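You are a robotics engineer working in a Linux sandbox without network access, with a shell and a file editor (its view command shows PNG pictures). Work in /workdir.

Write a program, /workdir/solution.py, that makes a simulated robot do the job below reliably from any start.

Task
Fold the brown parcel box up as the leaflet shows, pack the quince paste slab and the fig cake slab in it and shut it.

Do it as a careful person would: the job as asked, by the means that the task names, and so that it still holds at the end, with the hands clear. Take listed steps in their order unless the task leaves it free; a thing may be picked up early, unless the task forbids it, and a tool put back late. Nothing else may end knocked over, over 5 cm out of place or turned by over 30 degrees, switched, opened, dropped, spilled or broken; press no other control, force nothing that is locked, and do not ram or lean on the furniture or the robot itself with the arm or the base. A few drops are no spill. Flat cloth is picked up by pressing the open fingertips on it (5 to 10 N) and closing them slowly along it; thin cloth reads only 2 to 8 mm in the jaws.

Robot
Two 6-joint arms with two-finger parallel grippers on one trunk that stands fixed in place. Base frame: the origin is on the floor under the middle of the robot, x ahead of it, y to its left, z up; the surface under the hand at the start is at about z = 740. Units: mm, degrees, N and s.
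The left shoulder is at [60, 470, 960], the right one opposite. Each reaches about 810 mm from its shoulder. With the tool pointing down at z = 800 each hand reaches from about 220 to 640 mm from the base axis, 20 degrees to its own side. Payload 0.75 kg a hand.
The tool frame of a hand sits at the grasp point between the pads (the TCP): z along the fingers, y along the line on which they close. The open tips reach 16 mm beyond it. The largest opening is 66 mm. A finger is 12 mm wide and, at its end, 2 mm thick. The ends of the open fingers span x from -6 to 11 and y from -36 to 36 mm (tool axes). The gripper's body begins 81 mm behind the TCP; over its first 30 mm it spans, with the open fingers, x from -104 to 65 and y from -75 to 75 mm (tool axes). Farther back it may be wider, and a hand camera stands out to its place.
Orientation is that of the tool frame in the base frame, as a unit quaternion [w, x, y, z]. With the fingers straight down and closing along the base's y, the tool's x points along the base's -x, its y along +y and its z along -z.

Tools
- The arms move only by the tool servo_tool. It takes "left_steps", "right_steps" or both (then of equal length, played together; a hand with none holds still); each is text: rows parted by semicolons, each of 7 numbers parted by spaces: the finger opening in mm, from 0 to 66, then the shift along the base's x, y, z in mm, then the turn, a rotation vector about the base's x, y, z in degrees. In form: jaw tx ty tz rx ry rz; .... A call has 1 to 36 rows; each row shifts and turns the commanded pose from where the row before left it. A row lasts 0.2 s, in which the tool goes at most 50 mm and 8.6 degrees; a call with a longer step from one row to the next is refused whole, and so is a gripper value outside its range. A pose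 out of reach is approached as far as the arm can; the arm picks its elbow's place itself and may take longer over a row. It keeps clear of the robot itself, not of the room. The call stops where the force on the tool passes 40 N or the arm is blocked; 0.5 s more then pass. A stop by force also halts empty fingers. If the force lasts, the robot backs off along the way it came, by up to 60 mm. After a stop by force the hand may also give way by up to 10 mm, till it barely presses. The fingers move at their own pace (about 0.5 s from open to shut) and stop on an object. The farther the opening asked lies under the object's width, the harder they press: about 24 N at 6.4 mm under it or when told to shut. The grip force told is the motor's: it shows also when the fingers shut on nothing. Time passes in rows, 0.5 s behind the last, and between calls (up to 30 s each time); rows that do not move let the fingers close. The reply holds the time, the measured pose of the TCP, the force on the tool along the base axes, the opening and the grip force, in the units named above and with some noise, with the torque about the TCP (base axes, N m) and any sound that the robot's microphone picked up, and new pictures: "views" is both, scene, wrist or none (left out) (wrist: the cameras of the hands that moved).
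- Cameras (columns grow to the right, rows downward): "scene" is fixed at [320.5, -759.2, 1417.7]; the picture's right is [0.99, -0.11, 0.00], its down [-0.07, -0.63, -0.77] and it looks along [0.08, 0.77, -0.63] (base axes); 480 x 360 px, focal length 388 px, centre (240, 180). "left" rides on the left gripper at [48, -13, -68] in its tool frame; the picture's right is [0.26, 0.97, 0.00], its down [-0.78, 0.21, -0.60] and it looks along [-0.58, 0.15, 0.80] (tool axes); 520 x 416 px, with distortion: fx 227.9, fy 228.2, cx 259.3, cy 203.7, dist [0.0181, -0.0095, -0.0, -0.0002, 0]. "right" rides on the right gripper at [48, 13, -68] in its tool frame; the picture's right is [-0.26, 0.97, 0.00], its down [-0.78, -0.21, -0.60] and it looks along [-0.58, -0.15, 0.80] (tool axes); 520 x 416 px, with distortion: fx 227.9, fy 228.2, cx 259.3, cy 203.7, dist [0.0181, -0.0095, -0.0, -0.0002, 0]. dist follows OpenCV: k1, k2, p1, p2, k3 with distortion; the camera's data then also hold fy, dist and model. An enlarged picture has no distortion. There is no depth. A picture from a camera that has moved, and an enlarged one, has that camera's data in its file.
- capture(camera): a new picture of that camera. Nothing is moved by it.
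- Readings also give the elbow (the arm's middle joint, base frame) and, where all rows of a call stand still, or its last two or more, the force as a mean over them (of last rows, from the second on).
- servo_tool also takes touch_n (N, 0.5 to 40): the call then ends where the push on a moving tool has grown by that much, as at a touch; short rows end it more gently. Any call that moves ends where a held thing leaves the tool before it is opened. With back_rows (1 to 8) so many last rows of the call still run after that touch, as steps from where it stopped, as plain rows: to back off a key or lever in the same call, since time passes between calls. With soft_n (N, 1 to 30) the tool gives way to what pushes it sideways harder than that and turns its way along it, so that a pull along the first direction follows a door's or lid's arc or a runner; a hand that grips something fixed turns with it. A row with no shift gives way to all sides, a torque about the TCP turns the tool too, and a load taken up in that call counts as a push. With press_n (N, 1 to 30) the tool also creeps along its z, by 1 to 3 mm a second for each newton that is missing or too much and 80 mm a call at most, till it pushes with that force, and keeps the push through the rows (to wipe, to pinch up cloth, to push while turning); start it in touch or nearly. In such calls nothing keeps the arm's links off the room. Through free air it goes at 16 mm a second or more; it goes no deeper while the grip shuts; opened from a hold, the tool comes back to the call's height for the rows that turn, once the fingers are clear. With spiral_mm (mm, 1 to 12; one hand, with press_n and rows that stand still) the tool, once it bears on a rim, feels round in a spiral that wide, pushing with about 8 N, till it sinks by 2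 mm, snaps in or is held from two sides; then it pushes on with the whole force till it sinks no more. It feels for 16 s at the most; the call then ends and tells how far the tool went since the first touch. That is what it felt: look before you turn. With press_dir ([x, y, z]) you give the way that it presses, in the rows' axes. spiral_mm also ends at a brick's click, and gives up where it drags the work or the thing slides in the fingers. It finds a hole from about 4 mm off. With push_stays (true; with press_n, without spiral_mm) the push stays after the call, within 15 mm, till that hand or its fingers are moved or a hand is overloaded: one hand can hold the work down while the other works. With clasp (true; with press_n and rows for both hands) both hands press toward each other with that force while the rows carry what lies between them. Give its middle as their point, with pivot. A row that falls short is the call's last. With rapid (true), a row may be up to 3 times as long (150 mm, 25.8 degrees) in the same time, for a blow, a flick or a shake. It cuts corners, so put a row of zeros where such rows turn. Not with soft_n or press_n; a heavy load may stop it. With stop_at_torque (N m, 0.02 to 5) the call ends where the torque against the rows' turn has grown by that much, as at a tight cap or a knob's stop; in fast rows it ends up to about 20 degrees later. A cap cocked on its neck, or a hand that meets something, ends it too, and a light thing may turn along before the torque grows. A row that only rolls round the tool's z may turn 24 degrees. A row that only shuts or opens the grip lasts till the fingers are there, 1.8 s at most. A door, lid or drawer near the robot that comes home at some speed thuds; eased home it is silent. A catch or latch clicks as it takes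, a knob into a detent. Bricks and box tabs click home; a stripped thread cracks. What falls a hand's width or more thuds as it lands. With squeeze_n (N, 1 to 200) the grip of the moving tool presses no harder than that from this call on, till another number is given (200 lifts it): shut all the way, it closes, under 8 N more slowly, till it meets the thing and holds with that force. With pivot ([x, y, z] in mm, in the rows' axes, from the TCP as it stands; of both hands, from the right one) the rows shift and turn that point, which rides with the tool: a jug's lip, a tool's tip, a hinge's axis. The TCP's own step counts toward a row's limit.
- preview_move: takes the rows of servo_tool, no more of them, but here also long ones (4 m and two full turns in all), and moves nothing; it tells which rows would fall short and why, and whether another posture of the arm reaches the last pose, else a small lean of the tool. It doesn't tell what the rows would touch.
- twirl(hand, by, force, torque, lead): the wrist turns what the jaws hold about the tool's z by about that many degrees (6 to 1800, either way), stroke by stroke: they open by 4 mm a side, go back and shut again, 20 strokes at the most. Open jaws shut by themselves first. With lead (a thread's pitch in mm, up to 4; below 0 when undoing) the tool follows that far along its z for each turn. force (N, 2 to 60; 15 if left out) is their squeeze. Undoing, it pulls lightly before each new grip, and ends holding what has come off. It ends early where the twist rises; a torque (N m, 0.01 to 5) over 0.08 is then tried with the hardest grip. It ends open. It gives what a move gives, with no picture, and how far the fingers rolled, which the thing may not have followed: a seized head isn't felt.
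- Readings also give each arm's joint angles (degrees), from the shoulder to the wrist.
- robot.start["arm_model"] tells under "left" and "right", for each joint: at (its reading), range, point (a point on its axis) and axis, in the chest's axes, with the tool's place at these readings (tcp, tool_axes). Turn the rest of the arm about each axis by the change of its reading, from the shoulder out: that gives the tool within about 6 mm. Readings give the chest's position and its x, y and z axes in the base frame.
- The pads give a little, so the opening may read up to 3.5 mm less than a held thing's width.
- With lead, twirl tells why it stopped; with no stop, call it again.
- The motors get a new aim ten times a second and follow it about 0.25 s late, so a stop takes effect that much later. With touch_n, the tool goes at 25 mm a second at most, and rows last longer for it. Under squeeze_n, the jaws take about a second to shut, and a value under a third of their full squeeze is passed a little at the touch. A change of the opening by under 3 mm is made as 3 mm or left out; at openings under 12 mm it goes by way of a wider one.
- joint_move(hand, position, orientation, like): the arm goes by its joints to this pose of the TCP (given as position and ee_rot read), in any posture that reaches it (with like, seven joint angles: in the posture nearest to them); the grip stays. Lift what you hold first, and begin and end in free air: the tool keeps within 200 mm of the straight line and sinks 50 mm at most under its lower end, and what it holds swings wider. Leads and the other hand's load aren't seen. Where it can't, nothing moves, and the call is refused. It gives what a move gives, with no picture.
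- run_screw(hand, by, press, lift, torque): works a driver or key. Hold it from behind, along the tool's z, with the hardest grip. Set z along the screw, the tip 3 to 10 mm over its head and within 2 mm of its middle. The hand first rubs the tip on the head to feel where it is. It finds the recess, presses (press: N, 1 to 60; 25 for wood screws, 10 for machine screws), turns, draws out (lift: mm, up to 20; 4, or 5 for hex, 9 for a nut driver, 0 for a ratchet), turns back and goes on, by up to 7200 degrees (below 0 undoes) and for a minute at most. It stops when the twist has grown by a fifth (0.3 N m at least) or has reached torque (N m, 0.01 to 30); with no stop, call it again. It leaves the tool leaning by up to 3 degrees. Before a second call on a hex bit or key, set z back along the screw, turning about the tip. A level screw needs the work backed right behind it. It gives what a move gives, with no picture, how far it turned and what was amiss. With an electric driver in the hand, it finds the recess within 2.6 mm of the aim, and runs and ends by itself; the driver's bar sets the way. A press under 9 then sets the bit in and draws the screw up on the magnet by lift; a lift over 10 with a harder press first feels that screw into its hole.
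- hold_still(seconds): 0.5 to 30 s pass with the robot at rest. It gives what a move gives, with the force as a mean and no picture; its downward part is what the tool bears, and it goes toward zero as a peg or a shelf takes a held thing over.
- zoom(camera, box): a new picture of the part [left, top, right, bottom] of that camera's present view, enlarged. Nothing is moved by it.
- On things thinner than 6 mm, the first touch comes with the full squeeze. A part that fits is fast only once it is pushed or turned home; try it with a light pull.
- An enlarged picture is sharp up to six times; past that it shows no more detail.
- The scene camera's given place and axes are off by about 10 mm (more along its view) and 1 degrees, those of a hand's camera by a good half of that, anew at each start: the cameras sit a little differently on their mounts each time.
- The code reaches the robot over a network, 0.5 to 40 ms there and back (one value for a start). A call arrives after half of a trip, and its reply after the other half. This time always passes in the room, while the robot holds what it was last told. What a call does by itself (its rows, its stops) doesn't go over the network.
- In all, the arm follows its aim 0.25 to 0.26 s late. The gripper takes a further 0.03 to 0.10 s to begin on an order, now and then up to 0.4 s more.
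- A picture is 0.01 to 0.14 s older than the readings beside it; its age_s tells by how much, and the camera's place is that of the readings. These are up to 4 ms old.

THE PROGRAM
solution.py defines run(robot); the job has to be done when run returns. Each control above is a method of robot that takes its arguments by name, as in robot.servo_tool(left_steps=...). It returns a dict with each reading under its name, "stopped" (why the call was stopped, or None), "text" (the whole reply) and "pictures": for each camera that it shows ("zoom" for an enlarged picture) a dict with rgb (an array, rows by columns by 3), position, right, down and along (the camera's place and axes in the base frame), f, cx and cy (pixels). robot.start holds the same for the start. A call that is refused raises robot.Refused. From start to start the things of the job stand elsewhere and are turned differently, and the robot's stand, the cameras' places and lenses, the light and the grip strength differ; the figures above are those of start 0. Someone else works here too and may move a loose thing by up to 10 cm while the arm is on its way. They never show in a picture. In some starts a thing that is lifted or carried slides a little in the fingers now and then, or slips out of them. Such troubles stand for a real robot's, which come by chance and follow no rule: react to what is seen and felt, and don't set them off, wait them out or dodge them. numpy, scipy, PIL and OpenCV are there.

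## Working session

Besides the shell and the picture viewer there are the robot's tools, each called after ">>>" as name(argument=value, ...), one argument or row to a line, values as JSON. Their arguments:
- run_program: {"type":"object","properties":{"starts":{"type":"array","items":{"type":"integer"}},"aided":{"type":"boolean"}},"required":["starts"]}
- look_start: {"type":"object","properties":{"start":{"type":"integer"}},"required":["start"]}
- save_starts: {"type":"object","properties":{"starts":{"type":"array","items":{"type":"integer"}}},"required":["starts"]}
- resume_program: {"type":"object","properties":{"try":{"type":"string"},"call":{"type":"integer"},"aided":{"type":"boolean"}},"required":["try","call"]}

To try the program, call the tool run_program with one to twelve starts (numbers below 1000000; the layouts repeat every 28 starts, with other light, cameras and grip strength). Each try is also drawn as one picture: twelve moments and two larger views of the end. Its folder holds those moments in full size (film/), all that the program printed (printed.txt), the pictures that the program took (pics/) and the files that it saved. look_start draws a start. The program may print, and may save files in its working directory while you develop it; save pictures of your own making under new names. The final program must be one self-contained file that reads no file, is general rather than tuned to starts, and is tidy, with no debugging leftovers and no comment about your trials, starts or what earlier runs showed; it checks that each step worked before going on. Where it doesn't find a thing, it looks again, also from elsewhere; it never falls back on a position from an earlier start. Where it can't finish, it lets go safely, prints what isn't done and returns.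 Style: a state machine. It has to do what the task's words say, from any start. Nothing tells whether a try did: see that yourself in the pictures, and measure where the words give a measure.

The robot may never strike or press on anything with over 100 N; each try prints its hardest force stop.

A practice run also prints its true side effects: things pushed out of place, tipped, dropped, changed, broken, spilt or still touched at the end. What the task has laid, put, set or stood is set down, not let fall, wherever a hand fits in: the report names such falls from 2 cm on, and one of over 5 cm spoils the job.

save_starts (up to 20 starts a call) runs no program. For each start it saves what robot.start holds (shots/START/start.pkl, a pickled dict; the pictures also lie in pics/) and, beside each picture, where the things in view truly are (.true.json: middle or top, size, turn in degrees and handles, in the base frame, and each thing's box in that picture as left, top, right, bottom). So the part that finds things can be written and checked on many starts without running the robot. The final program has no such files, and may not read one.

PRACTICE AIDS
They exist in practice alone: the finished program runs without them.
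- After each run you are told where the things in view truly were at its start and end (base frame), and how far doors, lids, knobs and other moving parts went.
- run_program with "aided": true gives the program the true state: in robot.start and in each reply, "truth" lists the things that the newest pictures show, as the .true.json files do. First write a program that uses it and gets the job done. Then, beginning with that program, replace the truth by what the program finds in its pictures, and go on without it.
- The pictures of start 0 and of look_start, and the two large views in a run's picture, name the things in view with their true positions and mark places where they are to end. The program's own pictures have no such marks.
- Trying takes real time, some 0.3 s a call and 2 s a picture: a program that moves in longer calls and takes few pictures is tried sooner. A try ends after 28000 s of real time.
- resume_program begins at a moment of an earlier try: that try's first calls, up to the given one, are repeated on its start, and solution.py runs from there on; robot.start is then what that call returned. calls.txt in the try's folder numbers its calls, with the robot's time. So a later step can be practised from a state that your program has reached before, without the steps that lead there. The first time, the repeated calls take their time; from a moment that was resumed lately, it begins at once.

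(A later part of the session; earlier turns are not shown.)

```bash
cd /workdir && cat src/d_arms.py
```

```text
# ---------------------------------------------------------------- moving

JOINTS = [0, 1, 3, 4, 5, 6]
DEAD_BAND = np.array([0.18, 1.05, 0.47, 0.15, 0.25, 0.1])  # degrees that friction keeps each joint behind its aim
STIFFNESS = np.array([2200, 3200, 5000, 1200, 5000, 300.0])  # N mm for each degree off the aim


class Hitch(Exception):
    """A step could not be carried through."""


class Arm:
    """Kinematics of one arm from the robot's own model."""

    def __init__(self, model, chest):
        self.at = np.array(model['at'])[JOINTS]
        self.range = np.array(model['range'])[JOINTS]
        self.points = np.array(model['point'])[JOINTS] + chest
        self.axes = np.array([unit(model['axis'][i]) for i in JOINTS])
        self.tcp = np.array(model['tcp']) + chest
        self.tool = nearest_rotation(np.array(model['tool_axes']).T)

    def forward(self, q, jacobian=False):
        R, t, axes, points = np.eye(3), np.zeros(3), [], []
        for axis, point, turn in zip(self.axes, self.points, q - self.at):
            axes.append(R @ axis)
            points.append(R @ point + t)
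            Q = rotv(axis * turn)
            R, t = R @ Q, R @ (point - Q @ point) + t
        p, R = R @ self.tcp + t, R @ self.tool
        if not jacobian:
            return p, R
        return p, R, np.hstack([np.radians(np.cross(axes, p - np.array(points))), axes]).T

    def inverse(self, p, R, q):
        weight = np.array([1, 1, 1, 3, 3, 3.0])
        for _ in range(60):
            now, axes, J = self.forward(q, True)
            error = np.r_[p - now, log_rot(R @ axes.T)] * weight
            if np.linalg.norm(error) < 0.02:
                break
            J = J * weight[:, None]
            step = np.linalg.solve(J.T @ J + 0.01 * np.eye(6), J.T @ error)
            q = np.clip(q + step * min(1, 15 / np.abs(step).max()), self.range[:, 0], self.range[:, 1])
        return q, np.linalg.norm(error)


class Hand:
    """One hand. Poses are those of the point midway between the fingertips, corrected by the calibration:
    tip and axes are where it is, aim and R where it was last sent."""

    def __init__(self, name, start):
        self.name = name
        self.arm = Arm(start['arm_model'][name], np.array(start['chest position'], float))
        self.offset, self.mount = np.zeros(6), np.zeros(6)
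        self.lag = np.zeros(6)
        self.jaw = min(66, round(start[name + '_opening']))
        self.read(start)
        self.sync()

    def read(self, reply):
        self.told = (np.array(reply[self.name + '_position'], float), quat_rot(reply[self.name + '_ee_rot']))
        self.joints = self.arm.inverse(*self.told, np.array(reply[self.name + '_joint angles'])[JOINTS])[0]
        p, self.axes = self.arm.forward(self.joints + self.offset)
        self.tip = p + self.axes @ TIP
        self.force = np.array(reply[self.name + '_ft_force'])
        self.opening = reply[self.name + '_opening']

    @property
    def holds(self):
        return self.jaw == 0 and self.opening > 1

    def sync(self):
        """Take the place where the hand has come to rest as its aim."""
        self.q, self.aim, self.R = self.joints, self.tip, self.axes
        self.push = np.zeros(3)
        self.command = self.arm.forward(self.q + self.lag)

    def path(self, way, mm, deg):
        """Cut way points (tip, axes, jaw, push; None keeps the last) into steps of at most mm, deg and 3 N."""
        last, steps = (self.aim, self.R, self.jaw, self.push), []
        for point in way:
            p, R, _, force = last
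            last = q, Q, jaw, push = [old if new is None else new for old, new in zip(last, (*point, None, None, None))]
            turn = log_rot(Q @ R.T)
            n = int(np.ceil(max(1, np.linalg.norm(q - p) / mm, np.linalg.norm(turn) / deg, np.linalg.norm(push - force) / 3)))
            steps += [(p + (q - p) * i / n, rotv(turn * i / n) @ R, jaw, force + (push - force) * i / n)
                      for i in range(1, n + 1)]
        return steps

    def rows(self, steps):
        """Servo rows for the steps. Each joint is led by as much as it gives under the push that the fingertips are
        to exert, and by its dead band in the way that it last turned."""
        rows = []
        for tip, R, jaw, push in steps:
            q, miss = self.arm.inverse(tip - R @ TIP, R, self.q + self.offset)
            J = self.arm.forward(q, True)[2]
            lead = (np.degrees(J[:3].T @ push) + J[3:].T @ np.cross(R @ TIP, push)) / STIFFNESS
            q = q - self.offset
            watch(self, q, miss, tip)  # DEV
            self.lag = np.clip(self.lag + (q - self.q) * DEAD_BAND / 0.08, -DEAD_BAND, DEAD_BAND)
            p, Q = self.arm.forward(q + lead + self.lag)
            shift, turn = p - self.command[0], log_rot(Q @ self.command[1].T)
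            part = 1 / max(1, np.linalg.norm(shift) / 49, np.linalg.norm(turn) / 8.5)
            rows.append(' '.join(f'{value:.3f}' for value in (jaw, *(part * shift), *(part * turn))))
            self.command = (self.command[0] + part * shift, rotv(part * turn) @ self.command[1])
            self.q, self.aim, self.R, self.jaw, self.push = q, tip, R, jaw, push
        return ';'.join(rows)

    def camera_pose(self, view, offset, mount):
        p, R = self.arm.forward(view.joints + offset)
        return R @ rotv(mount[3:]) @ view.in_tool[0], p + R @ (view.in_tool[1] + mount[:3])


class Rig:
    """Both hands and the cameras."""

    def __init__(self, robot):
        self.robot = robot
        self.reply = robot.start
        self.hands = {name: Hand(name, robot.start) for name in HANDS}
        self.gains = {camera: white_balance(picture['rgb']) for camera, picture in robot.start['pictures'].items()}
        self.first_scene, self.scene_shift = robot.start['pictures']['scene'], np.zeros(6)

    def take(self, reply):
        self.reply = reply
        for hand in self.hands.values():
            hand.read(reply)

    def move(self, ways, mm=30, deg=6, free=False, **options):
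        """Run way points for one or both hands. Card that slides out from between the fingers ends a call; the way
        is then taken up again. Any other stop is a hitch."""
        paths = {name: self.hands[name].path(way, mm, deg) for name, way in ways.items()}
        count = max(len(path) for path in paths.values())
        for path in paths.values():
            path += [path[-1]] * (count - len(path))
        done = 0
        while done < count:
            rows = {name + '_steps': self.hands[name].rows(path[done:done + 36]) for name, path in paths.items()}
            self.take(self.robot.servo_tool(**rows, **options))
            remark(self)  # DEV
            stop = self.reply['stopped']
            if not stop:
                done += 36
                continue
            self.take(self.robot.hold_still(seconds=0.5))
            for name, hand in self.hands.items():
                if name not in paths and hand.push.any():
                    paths[name] = [(hand.aim, hand.R, hand.jaw, hand.push)] * count
                hand.lag = np.zeros(6)
                hand.sync()
            row = re.search(r'row (\d+)', stop)
            if 'left the tool' not in stop or not row:
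                raise Hitch(stop)
            done += max(1, int(row.group(1)) - 1)
        if free:
            for name in ways:
                self.hands[name].sync()

    def view(self, camera, picture=None):
        """A view from that camera, placed by the calibration."""
        if picture is None:
            reply = self.robot.capture(camera=camera)
            note_truth(reply)  # DEV
            picture = reply['pictures'][camera]
        view = View(picture, camera, self.gains[camera])
        if camera in HANDS:
            p, R = self.hands[camera].told
            view.joints, view.in_tool = self.hands[camera].joints, (R.T @ view.R, R.T @ (view.p - p))
        return self.place(view)

    def place(self, view):
        if view.camera in HANDS:
            hand = self.hands[view.camera]
            view.R, view.p = hand.camera_pose(view, hand.offset, hand.mount)
        else:
            view.R, view.p = rotv(self.scene_shift[3:]) @ view.told[0], view.told[1] + self.scene_shift[:3]
        return view

    def close_view(self, point, radius):
        """An enlarged view from the scene camera of the room round a point."""
        whole = self.view('scene', self.first_scene)
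        size = np.array(whole.rgb.shape[1::-1])
        centre, depth = whole.project(point)
        half = np.minimum(radius * whole.f / depth * np.array([1, 0.75]), size / 2)
        centre = np.clip(centre, half, size - half)
        reply = self.robot.zoom(camera='scene', box=[int(value) for value in (*(centre - half), *(centre + half))])
        note_truth(reply)  # DEV
        return self.view('scene', reply['pictures']['zoom'])

    def calibrate(self, box, views):
        """Find joint offsets, camera mounts and the blank's place from views already matched to the blank.

        Returns the blank's place and the worst view's median misfit in pixels."""
        arm_sigma = [1, 0.5, 0.5, 2, 2, 2] + [6] * 3 + [0.5] * 3
        sigma = np.array([50, 50, 20] + arm_sigma * 2 + [12] * 3 + [1] * 3)

        def state(x):
            return {'x': box['x'] + x[0], 'y': box['y'] + x[1], 'yaw': box['yaw'] + x[2]}

        def misfits(x):
            places, out = placed(state(x)), []
            for v in views:
                if v.camera in HANDS:
                    own = x[3 + 12 * HANDS.index(v.camera):]
                    pose = self.hands[v.camera].camera_pose(v, own[:6], own[6:12])
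                else:
                    pose = rotv(x[30:33]) @ v.told[0], v.told[1] + x[27:30]
                out.append(v.misfit(places, v.matches, pose))
            return out

        x = np.zeros(len(sigma))
        for width in (8, 2, 0.8):
            x, _ = robust_step(lambda x: np.concatenate(misfits(x)), x, sigma, width)
        for i, hand in enumerate(self.hands.values()):
            hand.offset, hand.mount = x[3 + 12 * i:][:6], x[9 + 12 * i:][:6]
            hand.read(self.reply)
            hand.sync()
        self.scene_shift = x[27:33]
        return state(x), max(np.median(np.abs(m)) for m in misfits(x))
```

```bash
cd /workdir && cat src/e_work.py
```

```text
# ---------------------------------------------------------------- working on card

STILL = (None,)
SLACK = np.zeros(3)
OTHER = {'left': 'right', 'right': 'left'}
CLEAR = 250  # fingertips this high over the table pass over everything


def lean(hand, toward_u=0.0, outward=0.0, spin=0.0):
    """Tool axes pointing down, the wrist leaning ahead and to its own side; at spin 0 the camera faces the robot."""
    s = SIDE[hand]
    back = np.array([sind(toward_u), s * sind(outward), np.sqrt(1 - sind(toward_u) ** 2 - sind(outward) ** 2)])
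    return frame(-back, x=[-cosd(spin), s * sind(spin), 0])


def astride(inward, R, jaw=66):
    """From the outer fingertip to the middle between the tips."""
    return jaw / 2 * np.sign(R[:, 1] @ inward) * R[:, 1]


def sprung_back(peak):
    """The angle at which a crease rests after it was bent to the peak."""
    return 0.57 * (peak - 14)


class Fold:
    """A panel that turns about its crease, which yields at that moment (N mm). Flat, it points against inward;
    at 90 degrees it points up."""

    def __init__(self, crease, inward, length, moment, up=UP):
        self.crease, self.inward, self.length, self.moment, self.up = crease, inward, length, moment, up

    def turn(self, angle):
        return rotv(np.cross(self.up, self.inward) * angle)

    def directions(self, angle):
        """Away from the crease, and the way the panel turns."""
        return self.turn(angle) @ -self.inward, self.turn(angle) @ self.up

    def at(self, angle, radius=None, side=0):
        """Point in the panel (side 0) or on its outer face (side 1), at its edge unless a radius is given."""
        radial, onward = self.directions(angle)
        return self.crease + (self.length if radius is None else radius) * radial - side * CARD / 2 * onward

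    def push(self, angle, turning, pressing):
        """Push at the edge; its parts round the crease and toward it are shares of what makes the crease yield."""
        radial, onward = self.directions(angle)
        return self.moment / self.length * (turning * onward - pressing * radial)


class Bench:
    """The rig, the things as they were last seen, and the moves that all the steps of the job are made of."""

    def __init__(self, robot):
        self.rig = Rig(robot)
        self.hands = self.rig.hands
        self.box, self.slabs = None, {}
        self.calibrated, self.locked, self.packed = False, set(), set()

    @property
    def axes(self):
        return rotv([0, 0, self.box['yaw']])

    def at(self, u, v, z):
        return self.axes @ [u, v, z] + [self.box['x'], self.box['y'], TABLE]

    def angle(self, name):
        return self.box.get(name, 0)

    def on_panel(self, name, u, v, z, **angles):
        """Room place of a point of the flat blank, and the panel's turn, with some creases at other angles."""
        R, t = placed({**self.box, **angles})[name]
        return R @ [u, v, z] + t, R

    def lean(self, name, *angles):
        return self.axes @ lean(name, *angles)

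    def look(self, *moved, hands=HANDS):
        """Stand back and update the box and the slabs; moved names the creases that may be far from their last angles."""
        for _ in range(2):
            self.stand_back(hands)
            before = self.at(0, 0, 0)
            views = [self.rig.view(name) for name in hands] + [self.rig.close_view(self.at(50, 0, 50), 330)]
            self.box, spread, count = track_box(self.box, views, moved)
            report(self, views, spread, count)  # DEV
            self.note_slabs(views[:-1])
            if np.linalg.norm(self.at(0, 0, 0) - before) < 40:
                break

    def note_slabs(self, views):
        for view in views:
            for slab, place in find_slabs(view).items():
                u, v, _ = self.axes.T @ (np.r_[place[:2], TABLE] - self.at(0, 0, 0))
                self.slabs[slab] = place
                if len(self.locked) == 2 and abs(u) < 55 and abs(v) < 90:
                    self.packed.add(slab)
                else:
                    self.packed.discard(slab)

    def way_to(self, name, tip, R, jaw, height):
        """Way points up to a height over the table, across, and down to a pose; a long spin goes the way the wrist can."""
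        hand = self.hands[name]
        start, end = (np.r_[p[:2], max(p[2], TABLE + height)] for p in (hand.aim, tip))
        first, last = ((np.degrees(np.arctan2(SIDE[name] * Q[1, 0], -Q[0, 0])) + 135) % 360 - 135 for Q in (hand.R, R))
        middle = [((start + end) / 2, lean(name, 0, 10, (first + last) / 2))] if abs(last - first) > 120 else []
        return [(start, None, None, SLACK), *middle, (end, R, jaw), (tip,), STILL]

    def travel(self, poses, height=130):
        """Take hands through free air to poses (tip, axes, jaw)."""
        self.rig.move({h: self.way_to(h, *pose[:3], height) for h, pose in poses.items()}, mm=40, deg=8, free=True, squeeze_n=200)

    def approach(self, poses, back, height=130):
        """Bring hands to poses along their fingers, from that far back; a halt just short of them takes out the sag."""
        self.travel({h: (tip - back * R[:, 2], R, jaw) for h, (tip, R, jaw) in poses.items()}, height)
        self.rig.move({h: [(tip - 10 * R[:, 2], R), STILL] for h, (tip, R, _) in poses.items()}, mm=15, free=True)
        self.rig.move({h: [pose, STILL] for h, pose in poses.items()}, mm=5)

    def pinch(self, poses, jaw, back, height=130):
        """Take card between the fingers at poses (tip, axes)."""
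        self.approach({h: (*pose[:2], jaw) for h, pose in poses.items()}, back, height)
        self.rig.move({h: [(None, None, 0), STILL, STILL] for h in poses})
        for h in poses: peek(self, h, 'pinched')  # DEV
        if not all(self.hands[h].holds for h in poses):
            raise Hitch('the fingers have missed the card')

    def let_go(self, names):
        """Stop pushing, open the fingers that hold something and draw the hands straight back."""
        ways = {}
        for name in names:
            hand = self.hands[name]
            jaw = min(66, hand.opening + 30) if hand.holds else None
            ways[name] = [(hand.tip, None, None, SLACK), (None, None, jaw), STILL, STILL, (hand.tip - 45 * hand.axes[:, 2],)]
        self.rig.move(ways, mm=20)

    def stand_back(self, names=HANDS):
        """Take the hands up and away to where their cameras see the whole box."""
        busy = [h for h in names if self.hands[h].holds or self.hands[h].push.any()]
        if busy:
            self.let_go(busy)
        posts = {h: np.array([self.box['x'] - 30, self.box['y'] + SIDE[h] * 190, TABLE + CLEAR]) for h in names}
        self.travel({h: (post, lean(h, 0, 0, 10), 66) for h, post in posts.items()}, CLEAR)

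    def hold(self, name, u, v, R, force=17, height=110):
        """Pin the card to the table with the shut fingertips."""
        spot = self.at(u, v, CARD + 0.5)
        self.travel({name: (spot + 14 * UP, R, 0)}, height)
        self.rig.move({name: [(spot, R), (None, None, None, -force * UP), STILL]}, mm=5)

    def work(self, name, way, mm=9, deg=6, **options):
        """Run way points that push on the card. If the other hand pins it, that one meets the level part of the push."""
        path, other = self.hands[name].path(way, mm, deg), self.hands[OTHER[name]]
        ways = {name: path}
        if other.push[2] < -1:
            ways[other.name] = [(None, None, None, np.r_[-0.8 * push[:2], other.push[2]]) for *_, push in path]
        self.rig.move(ways, mm + 1, deg + 1, **options)

    def scoop(self, name, fold, R, peak=46):
        """Give a flat panel a first bend: the outer finger lands beside its edge, presses on the edge and lifts it."""
        shift = astride(fold.inward, R) + (5 * abs(R[2, 0]) + 0.7 - CARD / 2) * UP

        def ramp(height):
            return fold.at(0) + shift - (4.5 + 1.2 * height) * fold.inward + height * UP

        self.travel({name: (ramp(14), R, 66)}, 110)
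        self.rig.move({name: [(ramp(7), R), STILL]}, mm=5, free=True)
        self.rig.move({name: [(ramp(1.5), R), STILL]}, mm=5, free=True)
        self.rig.move({name: [(ramp(0), R), (fold.at(0) + shift,)]}, mm=2)
        log('   down', self.axes.T @ (self.hands[name].tip - self.hands[name].aim))  # DEV
        way = [(fold.at(a) + shift, R, 66, fold.push(a, min(1, a / 8), 1.9)) for a in (0, 2, 4, 8, *range(16, peak + 1, 6))]
        self.work(name, way)
        peek(self, name, 'scooped')  # DEV
        rest = fold.at(sprung_back(peak)) + shift
        self.work(name, [(rest, R, 66, SLACK), (rest - 8 * fold.inward + 10 * UP,)])

    def fold_over(self, name, fold, R, rest, peak, depth=15, once_under=None):
        """Get the outer finger under a bent panel's edge, push the panel round to the peak and ease it back."""
        along, end = R[:, 2], max(rest, sprung_back(peak))
        flush = np.degrees(np.arctan2(-along[2], along @ fold.inward))
        first = min(depth, (fold.at(rest, side=1)[2] - TABLE - 4) / -along[2] - 5 * abs(R[2, 0]))

        def place(a, load=0.0, gap=0.0, height=0.0):
            deep = np.interp(a, [rest + 15, max(flush, rest + 16)], [first, depth])
            finger = fold.at(a, side=1) + deep * along if a < flush else fold.at(a, fold.length - deep, 1)
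            jaw = np.interp(a, [35, 75, 120], [66, 32, 22])
            return finger + astride(fold.inward, R, jaw) - gap * fold.inward + height * UP, R, jaw, fold.push(a, load, load / 2)

        if np.linalg.norm(self.hands[name].aim - place(rest)[0]) > 45:
            self.travel({name: place(rest, 0, 11, 30)}, 110)
        self.rig.move({name: [place(rest, 0, 11, 8), STILL]}, free=True)
        self.work(name, [place(rest, 0, 11), place(rest)])
        if once_under:
            once_under()
        way = [place(a, min(1, (a - rest) / (0.75 * rest + 14))) for a in (*np.arange(rest + 6, peak - 4, 8), peak)]
        self.work(name, way + [STILL], squeeze_n=10)
        peek(self, name, 'peak')  # DEV
        way = [place(a, (a - end) / (peak - end)) for a in np.linspace(peak, end, 7)[1:]]
        self.work(name, way + [place(end, 0, 8, 20), place(end, 0, 14, 50), STILL], mm=15)

    def fold_tabs(self, tab, folds, grips, forks, peak):
        """Fold in the tabs on both sides of an upright panel, one by one, while the other hand holds the panel still.
        A tab is pinched and twisted round; then one finger pushes it on and crimps it flat against the panel."""
        rig = self.rig

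        def grip(name, angle, away=0):
            R = folds[name].turn(angle) @ grips[name]
            return folds[name].at(angle) - away * R[:, 2], R

        def fork(name, angle, gap=0, away=0):
            fold, R = folds[name], forks[name]
            finger = fold.at(angle, 32, 1) - (4 + gap) * fold.inward
            jaw = 32 * sind(max(angle, 90)) + np.interp(angle, [90, 150], [10, 3])
            return finger - jaw / 2 * fold.up - away * R[:, 2], R, jaw + gap / 2

        self.pinch({h: grip(h, self.angle(f'{h} {tab}')) for h in HANDS}, 40, 50)
        for name in HANDS:
            key, hand = f'{name} {tab}', self.hands[name]
            if self.angle(key) < 45:
                rig.move({name: [grip(name, a) for a in np.linspace(self.angle(key), peak, 20)] + [STILL]}, deg=8)
                peek(self, name, 'twisted')  # DEV
                if not hand.holds:
                    raise Hitch(f'the {key} has slipped out')
                self.box[key] = sprung_back(peak) - 5
                rig.move({name: [grip(name, a) for a in np.linspace(peak, self.angle(key), 11)]}, deg=8)
        for name in HANDS:
            key, hand = f'{name} {tab}', self.hands[name]
            rig.move({name: [(None, None, 30), STILL, STILL, grip(name, self.angle(key), 50), fork(name, 45, 16, 55), STILL]},
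                     deg=8, free=True)
            rig.move({name: [fork(name, 45, 16), STILL]}, mm=15, free=True)
            rig.move({name: [fork(name, a) for a in range(45, 151, 7)] + [STILL]}, mm=6)
            rig.move({name: [(*fork(name, 172)[:2], 0), STILL, STILL]}, squeeze_n=16)
            peek(self, name, 'crimped')  # DEV
            if not 2.8 < hand.opening < 12:
                raise Hitch(f'the {key} has not folded flat')
            self.box[key] = 90
        rig.move({h: [fork(h, a) for a in range(150, 79, -10)] + [fork(h, 80, 16), fork(h, 80, 16, 60)] for h in HANDS}, squeeze_n=200)
```

```bash
cd /workdir && head -c 29000 src/f_job.py
```

```text
# ---------------------------------------------------------------- the steps of the job

SURVEY = (((-50, 150, 250), (0, 0, 0)), ((-10, 150, 150), (0, 20, 0)), ((50, 160, 120), (20, 38, 0)),
          ((30, 150, 120), (10, 25, 50)), ((60, 150, 140), (0, 0, 95)), ((60, 150, 150), (-22, 0, 45)),
          ((0, 150, 150), (0, 10, -40)), ((-30, 190, CLEAR), (0, 0, 10)))
LOOKOUTS = ((430, 360), (520, 260), (340, 440), (480, 480), (420, 180))

# Places for the box. Flat, it has to stay clear of the leaflet; its front wall can only be got at well away from
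# the robot; and the flap stands so high that it has to be near the right shoulder.
NEAR, FAR, MIDDLE, RIGHT = (285, 0), (380, 0), (345, 0), (335, -115)
ASIDE = ((420, 410), (400, 470), (470, 480))


class Job(Bench):
    def survey(self):
        """Look at the flat blank from several sides and calibrate the arms and cameras on it."""
        rig = self.rig
        self.box = box = search_blank([rig.view(camera) for camera in (*HANDS, 'scene')])
        if box is None:
            self.travel({h: (np.array([400, SIDE[h] * 150, TABLE + 300]), lean(h), 66) for h in HANDS}, CLEAR)
            raise Hitch('the flat box is not to be seen')
        views = []
        for (dx, dy, z), angles in SURVEY:
            spots = {h: np.array([max(box['x'], 310) + dx, box['y'] + SIDE[h] * dy, TABLE + z]) for h in HANDS}
            rig.move({h: [(spots[h], lean(h, *angles), 66), STILL, STILL] for h in HANDS}, mm=40, deg=7.5, free=True, views='wrist')
            views += [rig.view(h, rig.reply['pictures'][h]) for h in HANDS]
        views.append(rig.close_view(self.at(50, 0, 50), 330))
        for first in (True, False):
            seen = [v for v in views if fit_box(climb(box, [v]) if first else box, [v], {}, [(15, 4)], (30, 24, 16, 10, 6, 4, 3))[2] > 60]
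            box, misfit = rig.calibrate(box, seen)
            log('calibrated', len(seen), round(misfit, 2), *(np.r_[h.offset, h.mount] for h in self.hands.values()), rig.scene_shift)  # DEV
            views = [rig.place(v) for v in views]
        self.box, self.calibrated = box, len(seen) >= 12 and misfit < 1.5
        self.note_slabs(views[:-1])

    # ---- the slabs

    def seek(self, slab):
        """Look for a slab over both sides of the table."""
        self.slabs.pop(slab, None)
        for x, y in LOOKOUTS:
            self.travel({h: (np.array([x, SIDE[h] * y, TABLE + CLEAR]), lean(h), 66) for h in HANDS}, CLEAR)
            self.note_slabs([self.rig.view(h) for h in HANDS])
            if slab in self.slabs:
                return
        raise Hitch(f'the {slab} is not to be seen')

    def lies_aside(self, slab):
        return slab in self.packed or slab in self.slabs and 345 < self.slabs[slab][0] < 510 and abs(self.slabs[slab][1]) > 345

    def slab_grip(self, name, slab, tilt):
        """Pose that takes a slab across its width."""
        x, y, yaw = self.slabs[slab]
        spin = (15 - SIDE[name] * yaw) % 180 - 15
        return np.array([x, y, TABLE + 8]), rotv(UP * SIDE[name] * (180 - spin)) @ lean(name, tilt, 0, 180)

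    def pick_up(self, slab, tilt):
        """Take a slab gently; the hand looks at it again from close above before it goes down. Returns the hand."""
        if slab not in self.slabs:
            self.seek(slab)
        name = HANDS[int(self.slabs[slab][1] < 0)]
        for _ in range(3):
            spot, R = self.slab_grip(name, slab, tilt)
            self.travel({name: (spot + 45 * UP, R, 66)}, 0)
            seen = find_slabs(self.rig.view(name))
            log('   slab', seen, TRUTH.get(slab, {}).get('centre'), TRUTH.get(slab, {}).get('yaw'))  # DEV
            if slab not in seen:
                self.seek(slab)
                raise Hitch(f'the {slab} is not where it was')
            shift, self.slabs[slab] = seen[slab] - self.slabs[slab], seen[slab]
            if np.hypot(*shift[:2]) < 8 and abs(sind(shift[2])) < 0.1:
                break
        spot, R = spot + np.r_[shift[:2], 0], rotv(UP * ((shift[2] + 90) % 180 - 90)) @ R
        self.rig.move({name: [(spot + 25 * UP, R), (spot + 8 * UP,), STILL]}, mm=10, free=True)
        self.rig.move({name: [(spot, R), STILL]}, mm=4)
        self.rig.move({name: [(None, None, 0), STILL, STILL]}, squeeze_n=4)
        peek(self, name, 'gripped')  # DEV
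        self.check_grip(name, slab)
        return name

    def check_grip(self, name, slab):
        if not 38 < self.hands[name].opening < 54:
            del self.slabs[slab]
            raise Hitch(f'the {slab} is not in the fingers')

    def set_down(self, name, slab, spot, R):
        hand = self.hands[name]
        self.rig.move({name: [(spot + 8 * UP, R), STILL]}, mm=15, free=True)
        self.check_grip(name, slab)
        self.rig.move({name: [(spot, R, None, -1.5 * UP), STILL]}, mm=4)
        peek(self, name, 'down')  # DEV
        self.rig.move({name: [(None, None, min(66, hand.opening + 12), SLACK), STILL, STILL, (spot + 95 * UP,), STILL]}, mm=20)
        self.slabs[slab] = np.r_[spot[:2], self.slabs[slab][2]]

    def put_aside(self, slab):
        """Carry a slab, low over the table, out of the room that the box and the hands need."""
        if slab not in self.slabs:
            return self.seek(slab)
        name = self.pick_up(slab, 0)
        hand, card = self.hands[name], to_room(placed(self.box), EDGE_PANEL, np.c_[EDGE_AT, np.zeros(len(EDGE_AT))])
        spots = [np.array([x, SIDE[name] * y, hand.tip[2]]) for x, y in ASIDE]
        spot, R = max(spots, key=lambda p: min(85, np.linalg.norm(card - p, axis=1).min())), hand.axes
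        self.rig.move({name: [(hand.aim + 16 * UP,), STILL]}, mm=8, free=True)
        self.rig.move({name: [(spot + 16 * UP, R), STILL]}, mm=20, free=True)
        self.set_down(name, slab, spot, R)

    def pack(self, slab):
        """Set a slab down in its hand's half of the box; the hand leans away from the lid."""
        self.bring(MIDDLE, 30, 8)
        name = self.pick_up(slab, -12)
        hand = self.hands[name]
        spot = self.at(3, SIDE[name] * (58 - hand.opening / 2), hand.tip[2] - TABLE + CARD)
        R = self.lean(name, -12, 0, 180)
        beside = self.at(-30, SIDE[name] * 300, 105)
        way = [(hand.aim + 97 * UP,), (beside, R), (self.at(-10, SIDE[name] * 37, 105),), (spot + 80 * UP,), STILL]
        self.rig.move({name: way}, mm=25, deg=7, free=True)
        peek(self, name, 'over')  # DEV
        self.check_grip(name, slab)
        self.set_down(name, slab, spot, R)
        self.packed.add(slab)

    # ---- the end walls and their ears

    def bring(self, place, slack=8, turn=4):
        """Slide the box under both hands till it lies square to the robot at that place."""
        for _ in range(3):
            if max(abs(self.box['x'] - place[0]), abs(self.box['y'] - place[1]) / 2) < slack and abs(self.box['yaw']) < turn:
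                return
            self.drag({'x': place[0], 'y': place[1], 'yaw': 0})
            self.look()
        raise Hitch('the box does not slide into place')

    def wall_top(self, name, height=0):
        """Pose with both fingertips on the top of that hand's side wall, clear of the lid's way."""
        return self.at(-12, SIDE[name] * 93, 73 + height), self.lean(name, 0, 56, -90), 66

    def drag(self, goal):
        start = dict(self.box)
        u = np.clip(122 * np.tan(np.radians(start['yaw'])), -42, 42)

        def spot(name, height=0):
            if self.locked:
                return self.wall_top(name, height)
            return self.at(SIDE[name] * u, SIDE[name] * (122 - abs(u) / 2), CARD + 0.5 + height), lean(name, 0, 3, 15), 0

        self.travel({h: spot(h, 14) for h in HANDS})
        ways = {h: [spot(h), (None, None, None, -7 * UP), STILL] for h in HANDS}
        ends = {h: spot(h)[0] for h in HANDS}
        for part in np.linspace(0, 1, 9)[1:]:
            self.box = {**start, **{key: start[key] + part * (goal[key] - start[key]) for key in goal}}
            for h in HANDS:
                pull, ends[h] = spot(h)[0] - ends[h], spot(h)[0]
                ways[h].append((*spot(h), 2 * pull / max(np.linalg.norm(pull), 1) - 7 * UP))
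        self.rig.move({h: way + [STILL] for h, way in ways.items()}, mm=6)

    def fold_back_ear(self, name):
        """Fold a back ear flat onto the back wall, so that it springs back to stand upright."""
        s, ear = SIDE[name], name + ' back ear'
        self.bring(NEAR, 15)
        self.hold(OTHER[name], 84, -s * 35, self.lean(OTHER[name], 0, 28, 0))
        fold = Fold(self.at(84, s * 95, CARD / 2), self.axes @ [0, -s, 0], 52, 160)
        if self.angle(ear) < 14:
            self.scoop(name, fold, self.lean(name, 0, 8, 0), 52)
        self.fold_over(name, fold, self.lean(name, 0, 25, 0), max(20, self.angle(ear)), 169)

    def ear_grip(self, name, angle, tilt, spin):
        """Pose that pinches a back ear near its tip, with the back wall at that angle to the table."""
        ear = name + ' back ear'
        tip, _ = self.on_panel(ear, 76 + spin / 18, SIDE[name] * 134, CARD / 2, base=0, back=angle, **{ear: 90})
        return tip, self.lean(name, tilt, 0, spin)

    def crease_back(self):
        """Turn the back wall up by both its ears, as far as the wrists can follow, and ease it back to rest."""
        self.bring(NEAR, 30, 8)
        start = self.angle('back')
        peak = min(94, start + 68)
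        rest = sprung_back(peak - 4) + 3

        def grips(angle, load=0.0):
            return {h: (*self.ear_grip(h, angle, 22 - (angle - start), 0), None, -load * UP) for h in HANDS}

        self.pinch(grips(start), 36, 45)
        up = [grips(a, np.interp(a, [start, start + 8, peak], [0, 2, 6])) for a in np.linspace(start, peak, 17)[1:]]
        self.rig.move({h: [step[h] for step in up] + [STILL] for h in HANDS})
        peek(self, 'left', 'raised')  # DEV
        down = [grips(a, np.interp(a, [rest, peak], [1, 6])) for a in np.linspace(peak, rest, 13)[1:]]
        self.rig.move({h: [step[h] for step in down] + [STILL] for h in HANDS})
        self.rig.move({h: [(None, None, 36), STILL, STILL, (tip - 70 * R[:, 2], R, None, SLACK)]
                       for h, (tip, R, *_) in grips(rest).items()})

    def front_fold(self, v):
        return Fold(self.at(-56.5, v, CARD / 2), self.axes @ [1, 0, 0], 64.9, 400)

    def crease_front(self):
        """Lift the front wall off the table and push it nearly upright."""
        self.bring(FAR, 10)
        self.hold('right', -25, 0, self.lean('right', 18, 24, -90), height=140)
        fold, R = self.front_fold(22), self.lean('left', -6, 18, 90)
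        if self.angle('front') < 14:
            self.scoop('left', fold, R)
        self.fold_over('left', fold, R, max(18, self.angle('front')), 80)

    def stand_front(self):
        """Fold the front wall down over the floor, so far that it springs back to stand nearly upright."""
        self.bring(FAR, 18)
        self.hold('right', 33, -17, self.lean('right', 7, 20, -90), 19, 140)
        self.fold_over('left', self.front_fold(35), self.lean('left', -12, 22, 90), self.angle('front'), 146)

    def fold_front_ears(self):
        if self.angle('base') < 3:
            self.bring(FAR, 30, 8)
        tilt, folds = self.angle('base') + self.angle('front') - 90, {}
        for h, s in SIDE.items():
            crease, R = self.on_panel('front', -90, s * 95, CARD / 2)
            folds[h] = Fold(crease, self.axes @ [0, -s, 0], 39, 160, R[:, 2])
        self.fold_tabs('front ear', folds, {h: self.lean(h, tilt, 0, -90) for h in HANDS},
                       {h: self.lean(h, tilt + 5, 15, -90) for h in HANDS}, 130)

    # ---- the side walls

    def front_grip(self, name, tipped):
        """Pose that pinches the front wall upright, with the box tipped back by that angle."""
        front = max(86 - tipped, self.angle('front'))
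        tip, _ = self.on_panel('front', -95, -SIDE[name] * 20, CARD / 2, base=tipped, front=front)
        return tip, self.lean(name, tipped + front - 89, 10, -90)

    def wall_grip(self, name, tipped):
        """Pose that pinches that hand's finished side wall, with the box tipped toward it by about that angle."""
        heel, Q = self.at(0, SIDE[name] * 99.7, 0), rotv(self.axes[:, 0] * SIDE[name] * (4 - tipped))
        return heel + Q @ (self.at(-18, SIDE[name] * 95, 20) - heel), Q @ self.lean(name, -4, 0, 180)

    def take_hold(self, name, grip):
        """Pinch the box by that grip, slide it to the middle of the table and hold it down there."""
        spot, R = grip(name, self.angle('base'))
        self.pinch({name: (spot, R)}, 60, 45 if grip == self.front_grip else 65)
        down = grip(name, 2)
        self.box.update(x=MIDDLE[0], y=MIDDLE[1], yaw=0, base=0)
        self.rig.move({name: [down, grip(name, 2), (*grip(name, 0), None, -9 * UP), STILL]}, mm=8, deg=3)
        rest = self.angle('front')
        self.look('front', hands=[OTHER[name]])
        self.box['front'] = rest

    def crease_side(self, name, grip):
        """The other hand tips the box up by its grip, so that a finger gets under the flat side, and holds it
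        down while the finger pushes the side nearly upright."""
        s, other = SIDE[name], OTHER[name]
        rest = self.hands[other].aim, self.hands[other].R

        def hold_down():
            peek(self, name, 'under')  # DEV
            self.rig.move({other: [rest, (None, None, None, -9 * UP), STILL]}, mm=8, deg=3)

        (low, R), (high, Q) = grip(other, 0), grip(other, 13)
        self.rig.move({other: [(None, None, None, SLACK), (rest[0] + high - low, Q @ R.T @ rest[1]), STILL]}, mm=8, deg=3)
        fold = Fold(self.at(-30, s * 98.2, CARD / 2), self.axes @ [0, -s, 0], 136.4, 230)
        self.fold_over(name, fold, self.lean(name, 0, 33, 0), 8, 92, once_under=hold_down)
        self.look(name + ' outer', 'front', hands=[name])
        if self.angle(name + ' outer') < 20:
            raise Hitch(f'the {name} side has not come up')

    def raise_back(self, name):
        """Take the box over from the other hand by a back ear, and hold the back wall upright by that ear."""
        start = self.angle('back')

        def grip(angle):
            tip, R = self.ear_grip(name, angle, np.interp(angle, [start, 88], [18, -20]), 180)
            return tip, R, None, -np.interp(angle, [start, 88], [1, 12]) * UP

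        self.pinch({name: grip(start)}, 36, 45, 140)
        self.stand_back([OTHER[name]])
        self.rig.move({name: [grip(a) for a in np.linspace(start, 88, 14)[1:]] + [STILL]})
        self.box.update(back=60, front=70)
        aim = 88
        for _ in range(4):
            self.look('back', 'front', hands=[OTHER[name]])
            if 81 < self.angle('back') < 91:
                return
            aim += np.clip(86 - self.angle('back'), -10, 12)
            self.rig.move({name: [grip(aim), STILL, STILL]}, mm=2)
        raise Hitch('the back wall does not come upright')

    def brace(self, name):
        """Lay a finger across that hand's front ear and draw the front wall up by it, till the other finger lands on
        the back ear. The two ears then form an arch with the hand as its keystone."""
        s, R, start = SIDE[name], self.lean(name, -12, 50, -102.5), self.angle('front')

        def place(angle):
            return self.on_panel(name + ' front ear', -109.7, s * 136.3, CARD / 2, front=angle)[0] + self.axes @ [23.5, -s * 17.5, 0]

        def push(angle):
            return self.axes @ rotv([0, angle - 52, 0]) @ [(angle - start) / 10, 0, -10]

        self.travel({name: (place(start) + 15 * UP, R, 18)})
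        way = [(place(a), R, None, push(a)) for a in np.linspace(start, 87, 8)]
        self.rig.move({name: [(place(start), R), *way, (None, None, None, -20 * UP), STILL]}, mm=5)
        self.box['front'] = 86

    def fork(self, name, v, z, tilt, jaw, finger=1):
        """Pose astride a side wall, by the place of the outer fingertip (finger 1) or the inner one (-1)."""
        s = SIDE[name]
        R = self.lean(name, 0, tilt, np.interp(tilt, [12, 25], [180, np.interp(v, [140, 235], [166, 140])]))
        return self.at(-18, s * v, z) + finger * astride(self.axes @ [0, -s, 0], R, jaw), R, jaw

    def side_edge(self, name):
        """Distance and angle of a side's free edge from the crease of its outer wall."""
        s = SIDE[name]
        _, v, z = self.axes.T @ (self.on_panel(name + ' inner', 0, s * 231.8, CARD / 2)[0] - self.at(0, s * 98.2, CARD / 2))
        return np.hypot(v, z), np.degrees(np.arctan2(z, s * v))

    def roll_side(self, name):
        """Push a side up and over its ears with the inner finger; the outer one keeps the outer wall upright."""
        rig, hand, (length, start) = self.rig, self.hands[name], self.side_edge(name)

        def under_edge(a, gap=0, height=0):
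            depth, jaw = np.interp(a, [start, 85], [14, 20]), np.interp(a, [start, 85], [24, 66])
            return self.fork(name, 100.7 + length * cosd(a) + gap, 1.5 + length * sind(a) - depth + height, 28, jaw, -1)

        def between(outer, inner):
            v, z = np.subtract(inner, outer)
            return self.fork(name, *outer, np.degrees(np.arctan2(z, -v)), min(66, np.hypot(v, z)))

        self.travel({name: under_edge(start, 20, 10)}, 150)
        rig.move({name: [under_edge(start, 15)] + [under_edge(a) for a in np.linspace(start, 90, 8)] + [STILL]}, mm=15)
        peek(self, name, 'upright')  # DEV
        over = (((132, 78), (74, 109)), ((114, 61), (56, 92)), ((99, 54), (51, 80)))
        rig.move({name: [between(*tips) for tips in over] + [STILL]}, mm=8)
        peek(self, name, 'broken')  # DEV
        down = (((99.5, 38), (50, 57)), ((99.7, 29), (58, 40)), ((99.7, 23), (68, 30)), ((99.7, 17), (72, 19)), ((99.7, 9), (71, 9)))
        rig.move({name: [between(*tips) for tips in down] + [STILL]}, mm=5, deg=3, free=True)
        peek(self, name, 'down')  # DEV
        wall = hand.tip - astride(self.axes @ [0, -SIDE[name], 0], hand.axes, hand.opening - 9)
        rig.move({name: [(wall, self.lean(name, 0, 3, 180), 0), STILL, STILL]}, mm=5, squeeze_n=200)
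        peek(self, name, 'pinch')  # DEV

    def lock_side(self, name):
        """From the pinch on a rolled side, press down and lean the outer finger on its top till the tabs click in."""
        s, tip, R = SIDE[name], self.hands[name].tip, self.lean(name, 0, 0, 180)
        corner = np.r_[tip[:2], TABLE + 67] + self.axes @ [0, s * 4.5, 0]
        for tilt in (0, 6, 10, 14, 18):
            Q = rotv(self.axes[:, 0] * s * tilt)
            spot = corner + Q @ (tip - corner - self.axes @ [0, s * max(0, tilt - 5) * 0.48, 0])
            self.rig.move({name: [(spot, Q @ R, 0, -14 * UP), STILL]}, deg=2)
            peek(self, name, f'tilt {tilt}')  # DEV
            if 'click' in self.rig.reply.get('heard', ''):
                self.box.update({name + ' outer': 90, name + ' top': 81, name + ' inner': 98, 'front': 88, 'back': 88})
                return self.locked.add(name)
        raise Hitch(f'the {name} tabs have not clicked in')

    def close_left(self):
        self.take_hold('right', self.front_grip)
        if self.angle('left outer') < 20:
            self.crease_side('left', self.front_grip)
        self.raise_back('left')
        self.brace('right')
        self.box['left outer'] -= 12
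        self.look('left outer', 'front', 'back', hands=['left'])
        if not 78 < self.angle('back') < 93:
            raise Hitch('the back wall has not stayed upright')
        self.roll_side('left')
        self.lock_side('left')
        self.let_go(['left'])

    def close_right(self):
        self.take_hold('left', self.wall_grip)
        if self.angle('right outer') < 20:
            self.crease_side('right', self.wall_grip)
        self.roll_side('right')
        self.lock_side('right')
        self.let_go(['right'])

    # ---- the lid

    def lid_angle(self):
        """How far the lid leans forward from upright."""
        return self.angle('back') + self.angle('lid') - 90

    def fold_wings(self):
        self.bring(MIDDLE, 20, 8)
        folds, poses = {}, {h: self.lean(h, -self.lid_angle(), 30, 90) for h in HANDS}
        for h, s in SIDE.items():
            crease, R = self.on_panel('lid', 188, s * 87.2, CARD / 2)
            folds[h] = Fold(crease, self.axes @ [0, -s, 0], 40, 250, R[:, 2])
        self.fold_tabs('wing', folds, poses, poses, 125)

    def steady(self):
        """The left hand holds the box down by the top of its side wall."""
        self.bring(RIGHT, 12)
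        self.travel({'left': self.wall_top('left', 12)})
        self.rig.move({'left': [self.wall_top('left'), (None, None, None, -20 * UP), STILL]}, mm=5)

    def flap_fold(self, lid):
        crease, R = self.on_panel('lid', 231.4, 15, CARD / 2, lid=lid + 90 - self.angle('back'))
        return Fold(crease, -R[:, 0], 44, 420, R[:, 2])

    def bend_flap(self):
        """Pinch the flap and swing it level; then the upper finger pushes it on round. It keeps enough spring to
        hold the lid shut by bearing on the front wall."""
        self.steady()
        rig, start = self.rig, self.lid_angle()
        fold = self.flap_fold(start)

        def grip(a):
            return fold.at(a), self.lean('right', -start - 0.88 * a, 0, 90)

        def finger(a, gap=0):
            R = self.lean('right', -start - np.interp(a, [90, 140], [76, 60]), 0, 90)
            return fold.at(a, side=1) + astride(fold.inward, R, 26) - gap * R[:, 2], R, 26

        self.pinch({'right': grip(self.angle('flap'))}, 40, 35, CLEAR)
        rig.move({'right': [grip(a) for a in np.linspace(self.angle('flap'), 88, 15)] + [STILL]})
        snap(self, 'level')  # DEV
        rig.move({'right': [finger(a) for a in np.linspace(92, 140, 11)] + [STILL]})
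        snap(self, 'round')  # DEV
        rig.move({'right': [finger(a) for a in np.linspace(135, 70, 8)] + [finger(70, 40)]})

    def shut_lid(self):
        """One finger brings the lid down, the other keeps the flap bent in till it is behind the front wall."""
        self.steady()
        rig, start = self.rig, self.lid_angle()

        def fork(lid, flap=115, away=0):
            fold, tilt = self.flap_fold(lid), np.interp(lid, [0, 68], [10, -42])
            R, front = self.lean('right', tilt, 0, 90), fold.at(flap, 37, 1)
            jaw = ((front - fold.crease) @ fold.up + CARD / 2) / cosd(lid + tilt) + np.interp(flap, [106, 115], [16, 0])
            push = (lid - start) / 18 * fold.up + fold.push(flap, (flap - 70) / 50, 0)
            return front - astride(fold.up, R, jaw) - away * R[:, 2], R, jaw, push

        def press(lid, force):
            tilt, jaw, u = (np.interp(lid, [68, 82], ends) for ends in ([-42, -25], [40, 50], [201, 210]))
            R, spot = self.lean('right', tilt, 0, 90), self.on_panel('lid', u, 15, 0, lid=lid + 90 - self.angle('back'))[0]
            return spot + astride(-self.axes[:, 0], R, jaw), R, jaw, -force * UP

        self.travel({'right': fork(start, 70, 35)}, 238)
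        rig.move({'right': [fork(start, 70, 10), STILL]}, mm=8, free=True)
        rig.move({'right': [fork(start, a) for a in range(70, 116, 9)] + [STILL]}, mm=8)
        snap(self, 'fork')  # DEV
        rig.move({'right': [fork(a) for a in np.linspace(start, 66, 14)] + [STILL]})
        snap(self, '66')  # DEV
        rig.move({'right': [press(a, 6) for a in (68, 70, 73, 76, 79, 82)] + [STILL]})
        snap(self, '82')  # DEV
        rig.move({'right': [press(a, 6) for a in (85, 88, 90)] + [press(90, 12), STILL]})
        snap(self, 'pressed')  # DEV
        self.let_go(['right'])
```

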